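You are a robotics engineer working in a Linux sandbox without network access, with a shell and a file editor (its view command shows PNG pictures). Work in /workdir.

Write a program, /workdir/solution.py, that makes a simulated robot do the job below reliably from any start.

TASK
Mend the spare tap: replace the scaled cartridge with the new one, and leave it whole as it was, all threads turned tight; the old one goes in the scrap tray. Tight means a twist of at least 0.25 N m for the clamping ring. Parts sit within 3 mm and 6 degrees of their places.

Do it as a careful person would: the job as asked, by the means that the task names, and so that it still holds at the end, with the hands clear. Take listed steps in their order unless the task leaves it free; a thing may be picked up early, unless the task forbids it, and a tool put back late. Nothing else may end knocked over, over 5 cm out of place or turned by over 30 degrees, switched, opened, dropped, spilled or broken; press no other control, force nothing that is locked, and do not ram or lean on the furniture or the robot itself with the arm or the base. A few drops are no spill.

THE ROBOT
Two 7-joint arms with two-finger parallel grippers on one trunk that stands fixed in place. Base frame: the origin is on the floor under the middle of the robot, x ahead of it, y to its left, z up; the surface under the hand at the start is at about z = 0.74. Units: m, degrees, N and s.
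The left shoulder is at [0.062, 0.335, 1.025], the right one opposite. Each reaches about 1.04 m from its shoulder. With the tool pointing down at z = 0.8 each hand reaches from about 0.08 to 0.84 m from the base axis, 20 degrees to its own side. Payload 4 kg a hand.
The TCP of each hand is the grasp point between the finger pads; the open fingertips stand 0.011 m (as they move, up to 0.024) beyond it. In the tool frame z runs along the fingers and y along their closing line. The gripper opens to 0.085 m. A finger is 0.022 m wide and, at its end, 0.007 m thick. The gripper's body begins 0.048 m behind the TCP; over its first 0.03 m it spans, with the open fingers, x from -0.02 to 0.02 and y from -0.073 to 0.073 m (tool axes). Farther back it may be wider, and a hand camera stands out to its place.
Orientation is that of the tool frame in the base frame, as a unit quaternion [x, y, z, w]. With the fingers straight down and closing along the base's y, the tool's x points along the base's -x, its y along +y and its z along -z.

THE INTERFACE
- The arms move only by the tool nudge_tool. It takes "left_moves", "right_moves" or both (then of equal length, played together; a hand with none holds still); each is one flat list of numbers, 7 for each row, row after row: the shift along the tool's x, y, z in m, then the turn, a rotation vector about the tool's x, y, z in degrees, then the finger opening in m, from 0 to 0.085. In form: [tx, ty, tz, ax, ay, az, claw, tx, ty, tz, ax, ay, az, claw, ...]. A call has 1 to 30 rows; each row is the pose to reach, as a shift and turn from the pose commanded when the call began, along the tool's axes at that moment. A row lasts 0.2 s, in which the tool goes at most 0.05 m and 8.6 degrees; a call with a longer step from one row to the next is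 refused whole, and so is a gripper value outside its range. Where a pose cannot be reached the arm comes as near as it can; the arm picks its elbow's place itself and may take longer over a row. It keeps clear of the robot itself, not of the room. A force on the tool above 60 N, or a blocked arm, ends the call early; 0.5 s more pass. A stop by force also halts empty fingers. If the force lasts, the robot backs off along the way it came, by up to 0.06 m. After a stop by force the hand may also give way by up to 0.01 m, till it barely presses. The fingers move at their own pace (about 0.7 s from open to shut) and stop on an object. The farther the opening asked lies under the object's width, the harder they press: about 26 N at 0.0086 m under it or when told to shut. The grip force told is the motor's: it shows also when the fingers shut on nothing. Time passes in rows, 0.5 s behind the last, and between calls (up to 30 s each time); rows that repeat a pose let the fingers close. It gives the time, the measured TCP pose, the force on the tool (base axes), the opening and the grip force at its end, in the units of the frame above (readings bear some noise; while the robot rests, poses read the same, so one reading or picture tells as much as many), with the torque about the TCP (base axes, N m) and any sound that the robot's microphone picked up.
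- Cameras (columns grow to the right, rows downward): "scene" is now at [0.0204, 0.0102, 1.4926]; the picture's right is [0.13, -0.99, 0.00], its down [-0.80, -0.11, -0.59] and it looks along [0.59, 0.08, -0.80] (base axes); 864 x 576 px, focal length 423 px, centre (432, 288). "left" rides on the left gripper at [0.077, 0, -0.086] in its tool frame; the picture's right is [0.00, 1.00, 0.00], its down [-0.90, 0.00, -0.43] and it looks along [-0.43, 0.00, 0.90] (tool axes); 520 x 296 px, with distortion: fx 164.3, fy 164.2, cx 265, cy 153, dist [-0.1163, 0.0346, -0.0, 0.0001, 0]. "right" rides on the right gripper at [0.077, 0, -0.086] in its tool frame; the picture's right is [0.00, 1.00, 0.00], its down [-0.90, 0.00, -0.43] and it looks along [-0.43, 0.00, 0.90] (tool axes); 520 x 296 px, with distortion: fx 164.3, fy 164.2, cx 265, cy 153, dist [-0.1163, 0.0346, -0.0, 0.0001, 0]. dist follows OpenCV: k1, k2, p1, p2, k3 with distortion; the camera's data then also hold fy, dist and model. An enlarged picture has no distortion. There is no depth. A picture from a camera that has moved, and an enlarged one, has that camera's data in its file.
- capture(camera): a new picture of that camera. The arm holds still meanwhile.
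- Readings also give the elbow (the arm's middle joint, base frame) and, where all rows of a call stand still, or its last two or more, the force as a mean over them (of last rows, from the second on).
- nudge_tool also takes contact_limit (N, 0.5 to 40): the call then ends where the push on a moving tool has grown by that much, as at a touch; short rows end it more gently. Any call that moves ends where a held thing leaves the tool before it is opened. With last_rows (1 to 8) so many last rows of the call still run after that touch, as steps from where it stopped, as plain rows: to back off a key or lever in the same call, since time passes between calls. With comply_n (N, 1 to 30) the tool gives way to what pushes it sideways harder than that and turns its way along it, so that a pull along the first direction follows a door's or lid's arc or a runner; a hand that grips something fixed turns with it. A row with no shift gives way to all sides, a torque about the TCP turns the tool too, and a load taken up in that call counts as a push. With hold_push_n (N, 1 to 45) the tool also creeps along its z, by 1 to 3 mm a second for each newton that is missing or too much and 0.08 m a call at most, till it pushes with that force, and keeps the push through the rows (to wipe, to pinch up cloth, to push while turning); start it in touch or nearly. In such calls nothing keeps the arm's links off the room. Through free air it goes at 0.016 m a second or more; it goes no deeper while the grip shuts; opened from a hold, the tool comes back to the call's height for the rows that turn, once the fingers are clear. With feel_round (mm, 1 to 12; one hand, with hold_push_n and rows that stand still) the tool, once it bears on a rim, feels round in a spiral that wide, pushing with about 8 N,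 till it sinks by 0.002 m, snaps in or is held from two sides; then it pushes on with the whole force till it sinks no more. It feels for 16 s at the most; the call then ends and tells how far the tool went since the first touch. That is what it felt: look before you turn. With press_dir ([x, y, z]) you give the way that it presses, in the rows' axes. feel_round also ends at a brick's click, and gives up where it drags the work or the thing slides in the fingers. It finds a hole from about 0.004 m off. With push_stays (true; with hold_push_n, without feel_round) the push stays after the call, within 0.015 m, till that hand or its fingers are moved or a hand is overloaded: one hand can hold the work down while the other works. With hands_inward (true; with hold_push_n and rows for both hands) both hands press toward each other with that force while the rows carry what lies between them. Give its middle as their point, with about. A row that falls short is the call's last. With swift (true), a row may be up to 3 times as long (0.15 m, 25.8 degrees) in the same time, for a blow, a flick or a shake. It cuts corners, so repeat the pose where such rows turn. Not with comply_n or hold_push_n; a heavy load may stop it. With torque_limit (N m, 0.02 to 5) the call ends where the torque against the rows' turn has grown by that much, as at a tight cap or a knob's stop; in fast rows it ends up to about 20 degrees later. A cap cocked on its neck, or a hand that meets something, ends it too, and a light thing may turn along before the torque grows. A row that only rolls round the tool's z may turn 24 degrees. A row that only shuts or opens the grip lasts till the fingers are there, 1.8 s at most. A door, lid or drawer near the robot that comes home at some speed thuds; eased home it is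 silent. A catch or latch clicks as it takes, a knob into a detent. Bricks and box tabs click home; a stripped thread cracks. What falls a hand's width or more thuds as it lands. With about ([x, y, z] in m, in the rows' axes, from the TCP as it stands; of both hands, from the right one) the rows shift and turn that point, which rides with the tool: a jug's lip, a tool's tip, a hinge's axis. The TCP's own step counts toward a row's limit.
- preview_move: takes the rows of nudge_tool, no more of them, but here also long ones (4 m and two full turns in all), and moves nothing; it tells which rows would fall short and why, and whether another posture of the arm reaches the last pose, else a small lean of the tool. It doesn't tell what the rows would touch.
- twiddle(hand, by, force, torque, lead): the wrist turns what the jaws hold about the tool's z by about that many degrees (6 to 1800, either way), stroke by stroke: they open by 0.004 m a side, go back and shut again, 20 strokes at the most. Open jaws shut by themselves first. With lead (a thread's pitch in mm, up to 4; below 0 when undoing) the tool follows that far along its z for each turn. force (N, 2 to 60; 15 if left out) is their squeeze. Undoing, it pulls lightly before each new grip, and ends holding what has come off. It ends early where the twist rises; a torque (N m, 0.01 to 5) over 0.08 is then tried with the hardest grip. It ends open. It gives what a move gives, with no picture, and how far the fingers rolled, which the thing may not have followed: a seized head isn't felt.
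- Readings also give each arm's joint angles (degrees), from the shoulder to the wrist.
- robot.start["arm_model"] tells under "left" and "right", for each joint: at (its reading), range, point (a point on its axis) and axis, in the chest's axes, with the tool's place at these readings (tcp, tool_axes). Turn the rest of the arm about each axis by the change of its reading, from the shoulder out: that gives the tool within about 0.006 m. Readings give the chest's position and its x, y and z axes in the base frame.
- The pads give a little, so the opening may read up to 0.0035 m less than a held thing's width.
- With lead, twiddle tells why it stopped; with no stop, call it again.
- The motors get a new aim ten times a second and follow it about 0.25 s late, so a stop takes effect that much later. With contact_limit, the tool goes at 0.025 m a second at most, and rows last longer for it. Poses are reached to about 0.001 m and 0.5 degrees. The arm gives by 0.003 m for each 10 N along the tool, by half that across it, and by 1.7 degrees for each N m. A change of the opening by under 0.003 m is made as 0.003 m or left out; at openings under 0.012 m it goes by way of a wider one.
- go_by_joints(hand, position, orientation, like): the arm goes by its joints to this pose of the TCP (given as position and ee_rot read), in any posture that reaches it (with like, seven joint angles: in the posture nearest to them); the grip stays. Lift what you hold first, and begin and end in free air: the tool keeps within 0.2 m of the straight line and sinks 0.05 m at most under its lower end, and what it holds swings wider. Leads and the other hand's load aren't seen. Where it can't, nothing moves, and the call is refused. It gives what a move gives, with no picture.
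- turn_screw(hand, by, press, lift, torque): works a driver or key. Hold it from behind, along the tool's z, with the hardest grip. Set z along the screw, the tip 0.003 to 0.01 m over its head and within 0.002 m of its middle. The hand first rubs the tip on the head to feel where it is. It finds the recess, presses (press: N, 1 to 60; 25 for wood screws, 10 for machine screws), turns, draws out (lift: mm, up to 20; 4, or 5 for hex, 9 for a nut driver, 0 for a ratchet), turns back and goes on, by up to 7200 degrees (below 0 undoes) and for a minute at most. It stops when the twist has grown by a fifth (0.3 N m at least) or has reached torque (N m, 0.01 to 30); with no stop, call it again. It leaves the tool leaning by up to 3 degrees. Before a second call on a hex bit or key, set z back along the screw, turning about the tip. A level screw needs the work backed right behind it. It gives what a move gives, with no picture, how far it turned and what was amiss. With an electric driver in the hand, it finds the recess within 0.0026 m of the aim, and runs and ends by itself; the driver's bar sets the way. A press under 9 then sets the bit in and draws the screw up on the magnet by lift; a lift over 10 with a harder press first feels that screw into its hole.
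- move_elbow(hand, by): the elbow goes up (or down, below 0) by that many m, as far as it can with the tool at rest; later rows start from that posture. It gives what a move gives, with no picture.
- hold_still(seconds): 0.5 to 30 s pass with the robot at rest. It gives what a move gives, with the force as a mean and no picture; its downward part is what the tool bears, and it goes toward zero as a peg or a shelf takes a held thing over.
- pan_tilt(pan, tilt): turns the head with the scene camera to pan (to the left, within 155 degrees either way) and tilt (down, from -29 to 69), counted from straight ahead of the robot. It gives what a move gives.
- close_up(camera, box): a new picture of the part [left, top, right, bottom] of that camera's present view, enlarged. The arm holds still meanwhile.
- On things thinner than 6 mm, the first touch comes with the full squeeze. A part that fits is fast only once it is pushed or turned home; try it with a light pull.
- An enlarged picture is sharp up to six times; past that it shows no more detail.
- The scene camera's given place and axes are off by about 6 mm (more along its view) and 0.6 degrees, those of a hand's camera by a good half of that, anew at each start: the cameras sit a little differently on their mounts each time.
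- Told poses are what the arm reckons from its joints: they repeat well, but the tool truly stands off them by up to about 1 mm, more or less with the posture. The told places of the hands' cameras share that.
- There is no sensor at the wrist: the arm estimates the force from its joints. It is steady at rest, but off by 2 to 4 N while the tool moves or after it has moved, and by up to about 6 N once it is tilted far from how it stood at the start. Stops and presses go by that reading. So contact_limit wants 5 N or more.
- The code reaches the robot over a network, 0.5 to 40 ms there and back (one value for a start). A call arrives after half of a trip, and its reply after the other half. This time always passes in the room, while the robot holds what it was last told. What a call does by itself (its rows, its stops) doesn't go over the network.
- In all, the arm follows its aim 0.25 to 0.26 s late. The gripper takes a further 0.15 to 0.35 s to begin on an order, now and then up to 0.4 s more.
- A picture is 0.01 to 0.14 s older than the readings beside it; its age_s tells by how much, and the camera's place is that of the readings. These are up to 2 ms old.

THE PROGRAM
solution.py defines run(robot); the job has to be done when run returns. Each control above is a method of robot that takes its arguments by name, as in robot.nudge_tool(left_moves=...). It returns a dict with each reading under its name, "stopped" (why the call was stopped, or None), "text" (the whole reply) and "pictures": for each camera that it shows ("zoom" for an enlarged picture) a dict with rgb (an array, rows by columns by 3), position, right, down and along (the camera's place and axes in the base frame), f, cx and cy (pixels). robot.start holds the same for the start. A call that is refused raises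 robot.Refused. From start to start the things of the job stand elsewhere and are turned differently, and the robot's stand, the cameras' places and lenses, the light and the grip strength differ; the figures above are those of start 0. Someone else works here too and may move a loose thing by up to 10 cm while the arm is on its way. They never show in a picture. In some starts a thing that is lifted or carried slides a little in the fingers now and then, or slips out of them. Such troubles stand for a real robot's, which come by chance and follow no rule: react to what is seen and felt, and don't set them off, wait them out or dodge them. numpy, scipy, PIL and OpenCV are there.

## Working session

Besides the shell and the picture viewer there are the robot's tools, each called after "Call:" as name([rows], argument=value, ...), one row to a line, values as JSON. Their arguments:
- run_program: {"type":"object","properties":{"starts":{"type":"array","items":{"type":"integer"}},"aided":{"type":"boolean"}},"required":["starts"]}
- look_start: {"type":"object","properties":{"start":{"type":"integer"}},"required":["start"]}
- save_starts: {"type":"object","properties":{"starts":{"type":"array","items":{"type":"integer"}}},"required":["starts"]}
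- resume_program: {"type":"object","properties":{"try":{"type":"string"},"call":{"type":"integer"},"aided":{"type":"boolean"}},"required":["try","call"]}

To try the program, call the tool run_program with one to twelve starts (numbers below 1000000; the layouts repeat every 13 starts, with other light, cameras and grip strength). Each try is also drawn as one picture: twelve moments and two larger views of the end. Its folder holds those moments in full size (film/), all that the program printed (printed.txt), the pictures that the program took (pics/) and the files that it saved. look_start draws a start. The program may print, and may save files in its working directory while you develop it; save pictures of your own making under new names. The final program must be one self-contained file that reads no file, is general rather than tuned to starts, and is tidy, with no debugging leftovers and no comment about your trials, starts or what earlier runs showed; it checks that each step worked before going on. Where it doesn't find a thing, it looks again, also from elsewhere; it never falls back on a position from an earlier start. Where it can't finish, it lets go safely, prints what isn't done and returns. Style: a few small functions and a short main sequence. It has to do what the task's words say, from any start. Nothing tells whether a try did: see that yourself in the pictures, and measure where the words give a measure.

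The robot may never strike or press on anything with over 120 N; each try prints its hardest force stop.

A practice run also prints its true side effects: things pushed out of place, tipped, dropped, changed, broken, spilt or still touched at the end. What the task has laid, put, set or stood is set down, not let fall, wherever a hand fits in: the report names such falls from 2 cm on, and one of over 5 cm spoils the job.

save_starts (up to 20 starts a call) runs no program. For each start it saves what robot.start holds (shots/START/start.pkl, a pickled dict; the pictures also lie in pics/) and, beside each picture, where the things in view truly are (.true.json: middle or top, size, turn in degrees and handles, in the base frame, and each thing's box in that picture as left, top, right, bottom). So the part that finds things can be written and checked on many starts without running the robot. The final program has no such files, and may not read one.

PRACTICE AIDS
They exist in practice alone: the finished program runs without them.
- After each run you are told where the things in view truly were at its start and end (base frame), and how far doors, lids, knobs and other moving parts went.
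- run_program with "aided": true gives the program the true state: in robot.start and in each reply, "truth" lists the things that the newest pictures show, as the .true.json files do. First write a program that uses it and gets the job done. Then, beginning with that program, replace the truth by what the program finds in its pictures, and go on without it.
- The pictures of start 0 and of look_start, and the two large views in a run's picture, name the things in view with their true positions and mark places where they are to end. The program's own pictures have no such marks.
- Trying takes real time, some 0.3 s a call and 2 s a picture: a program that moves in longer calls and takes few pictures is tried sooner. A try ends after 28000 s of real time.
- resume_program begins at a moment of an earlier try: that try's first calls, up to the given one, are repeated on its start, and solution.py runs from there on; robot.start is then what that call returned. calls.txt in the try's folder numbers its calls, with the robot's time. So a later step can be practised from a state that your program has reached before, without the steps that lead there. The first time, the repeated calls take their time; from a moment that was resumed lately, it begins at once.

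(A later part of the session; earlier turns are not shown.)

View /tmp/m.png

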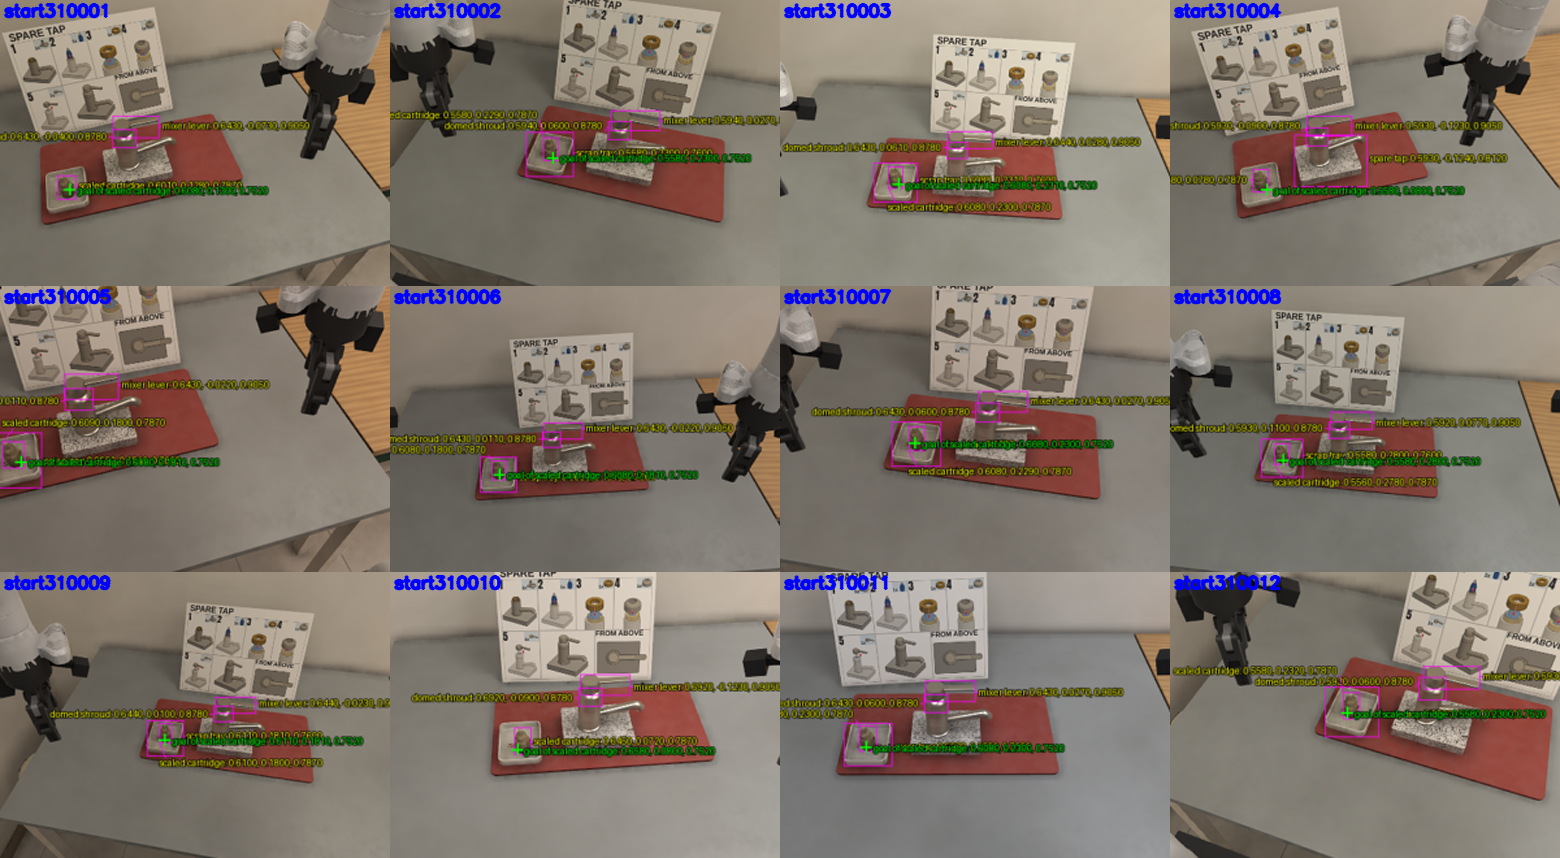

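View /tmp/ends047.png

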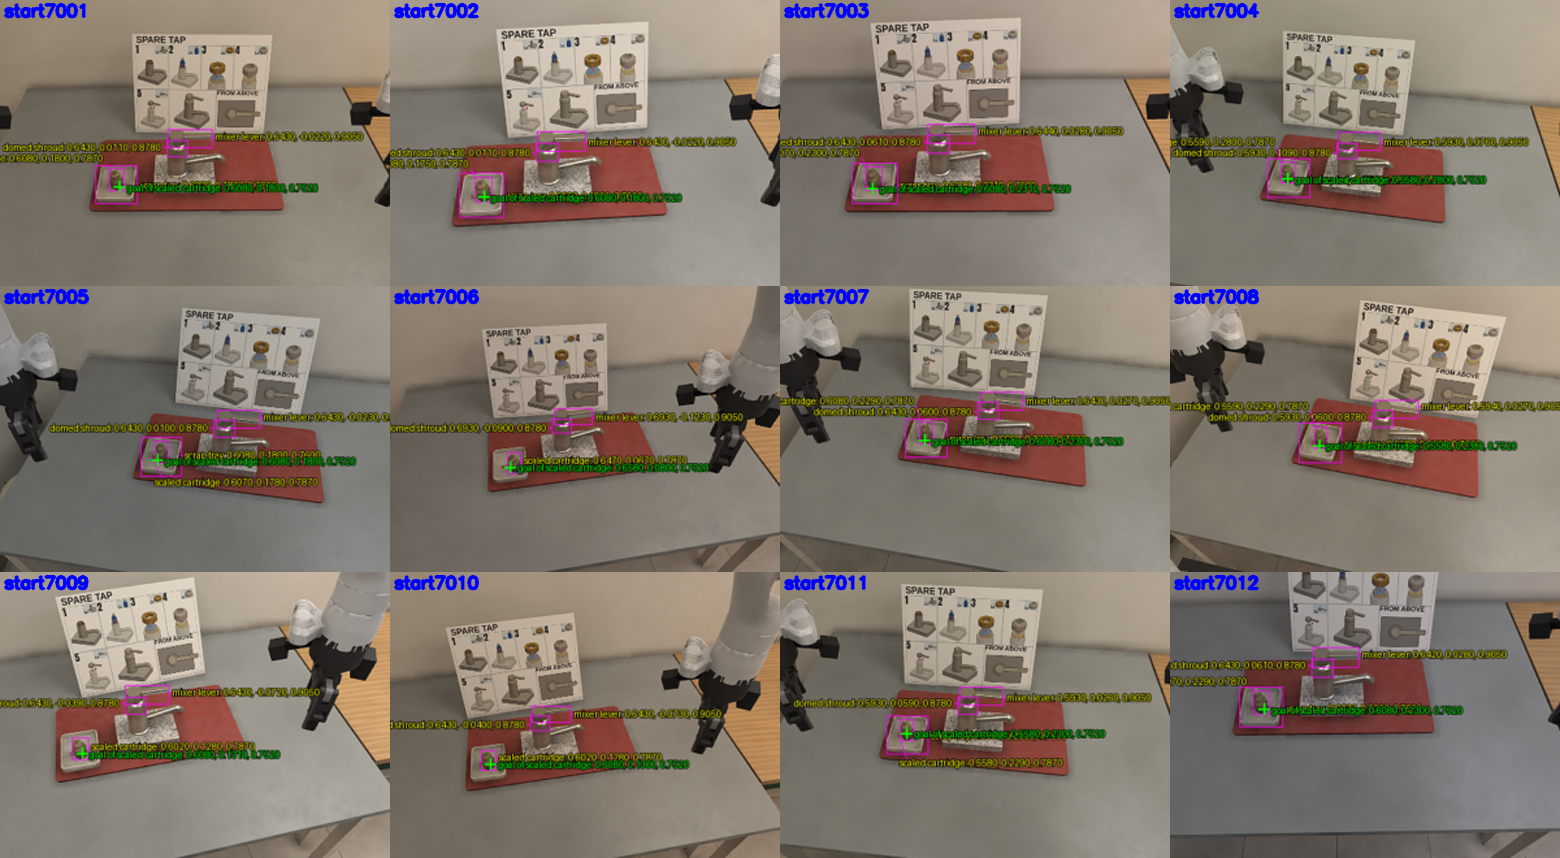

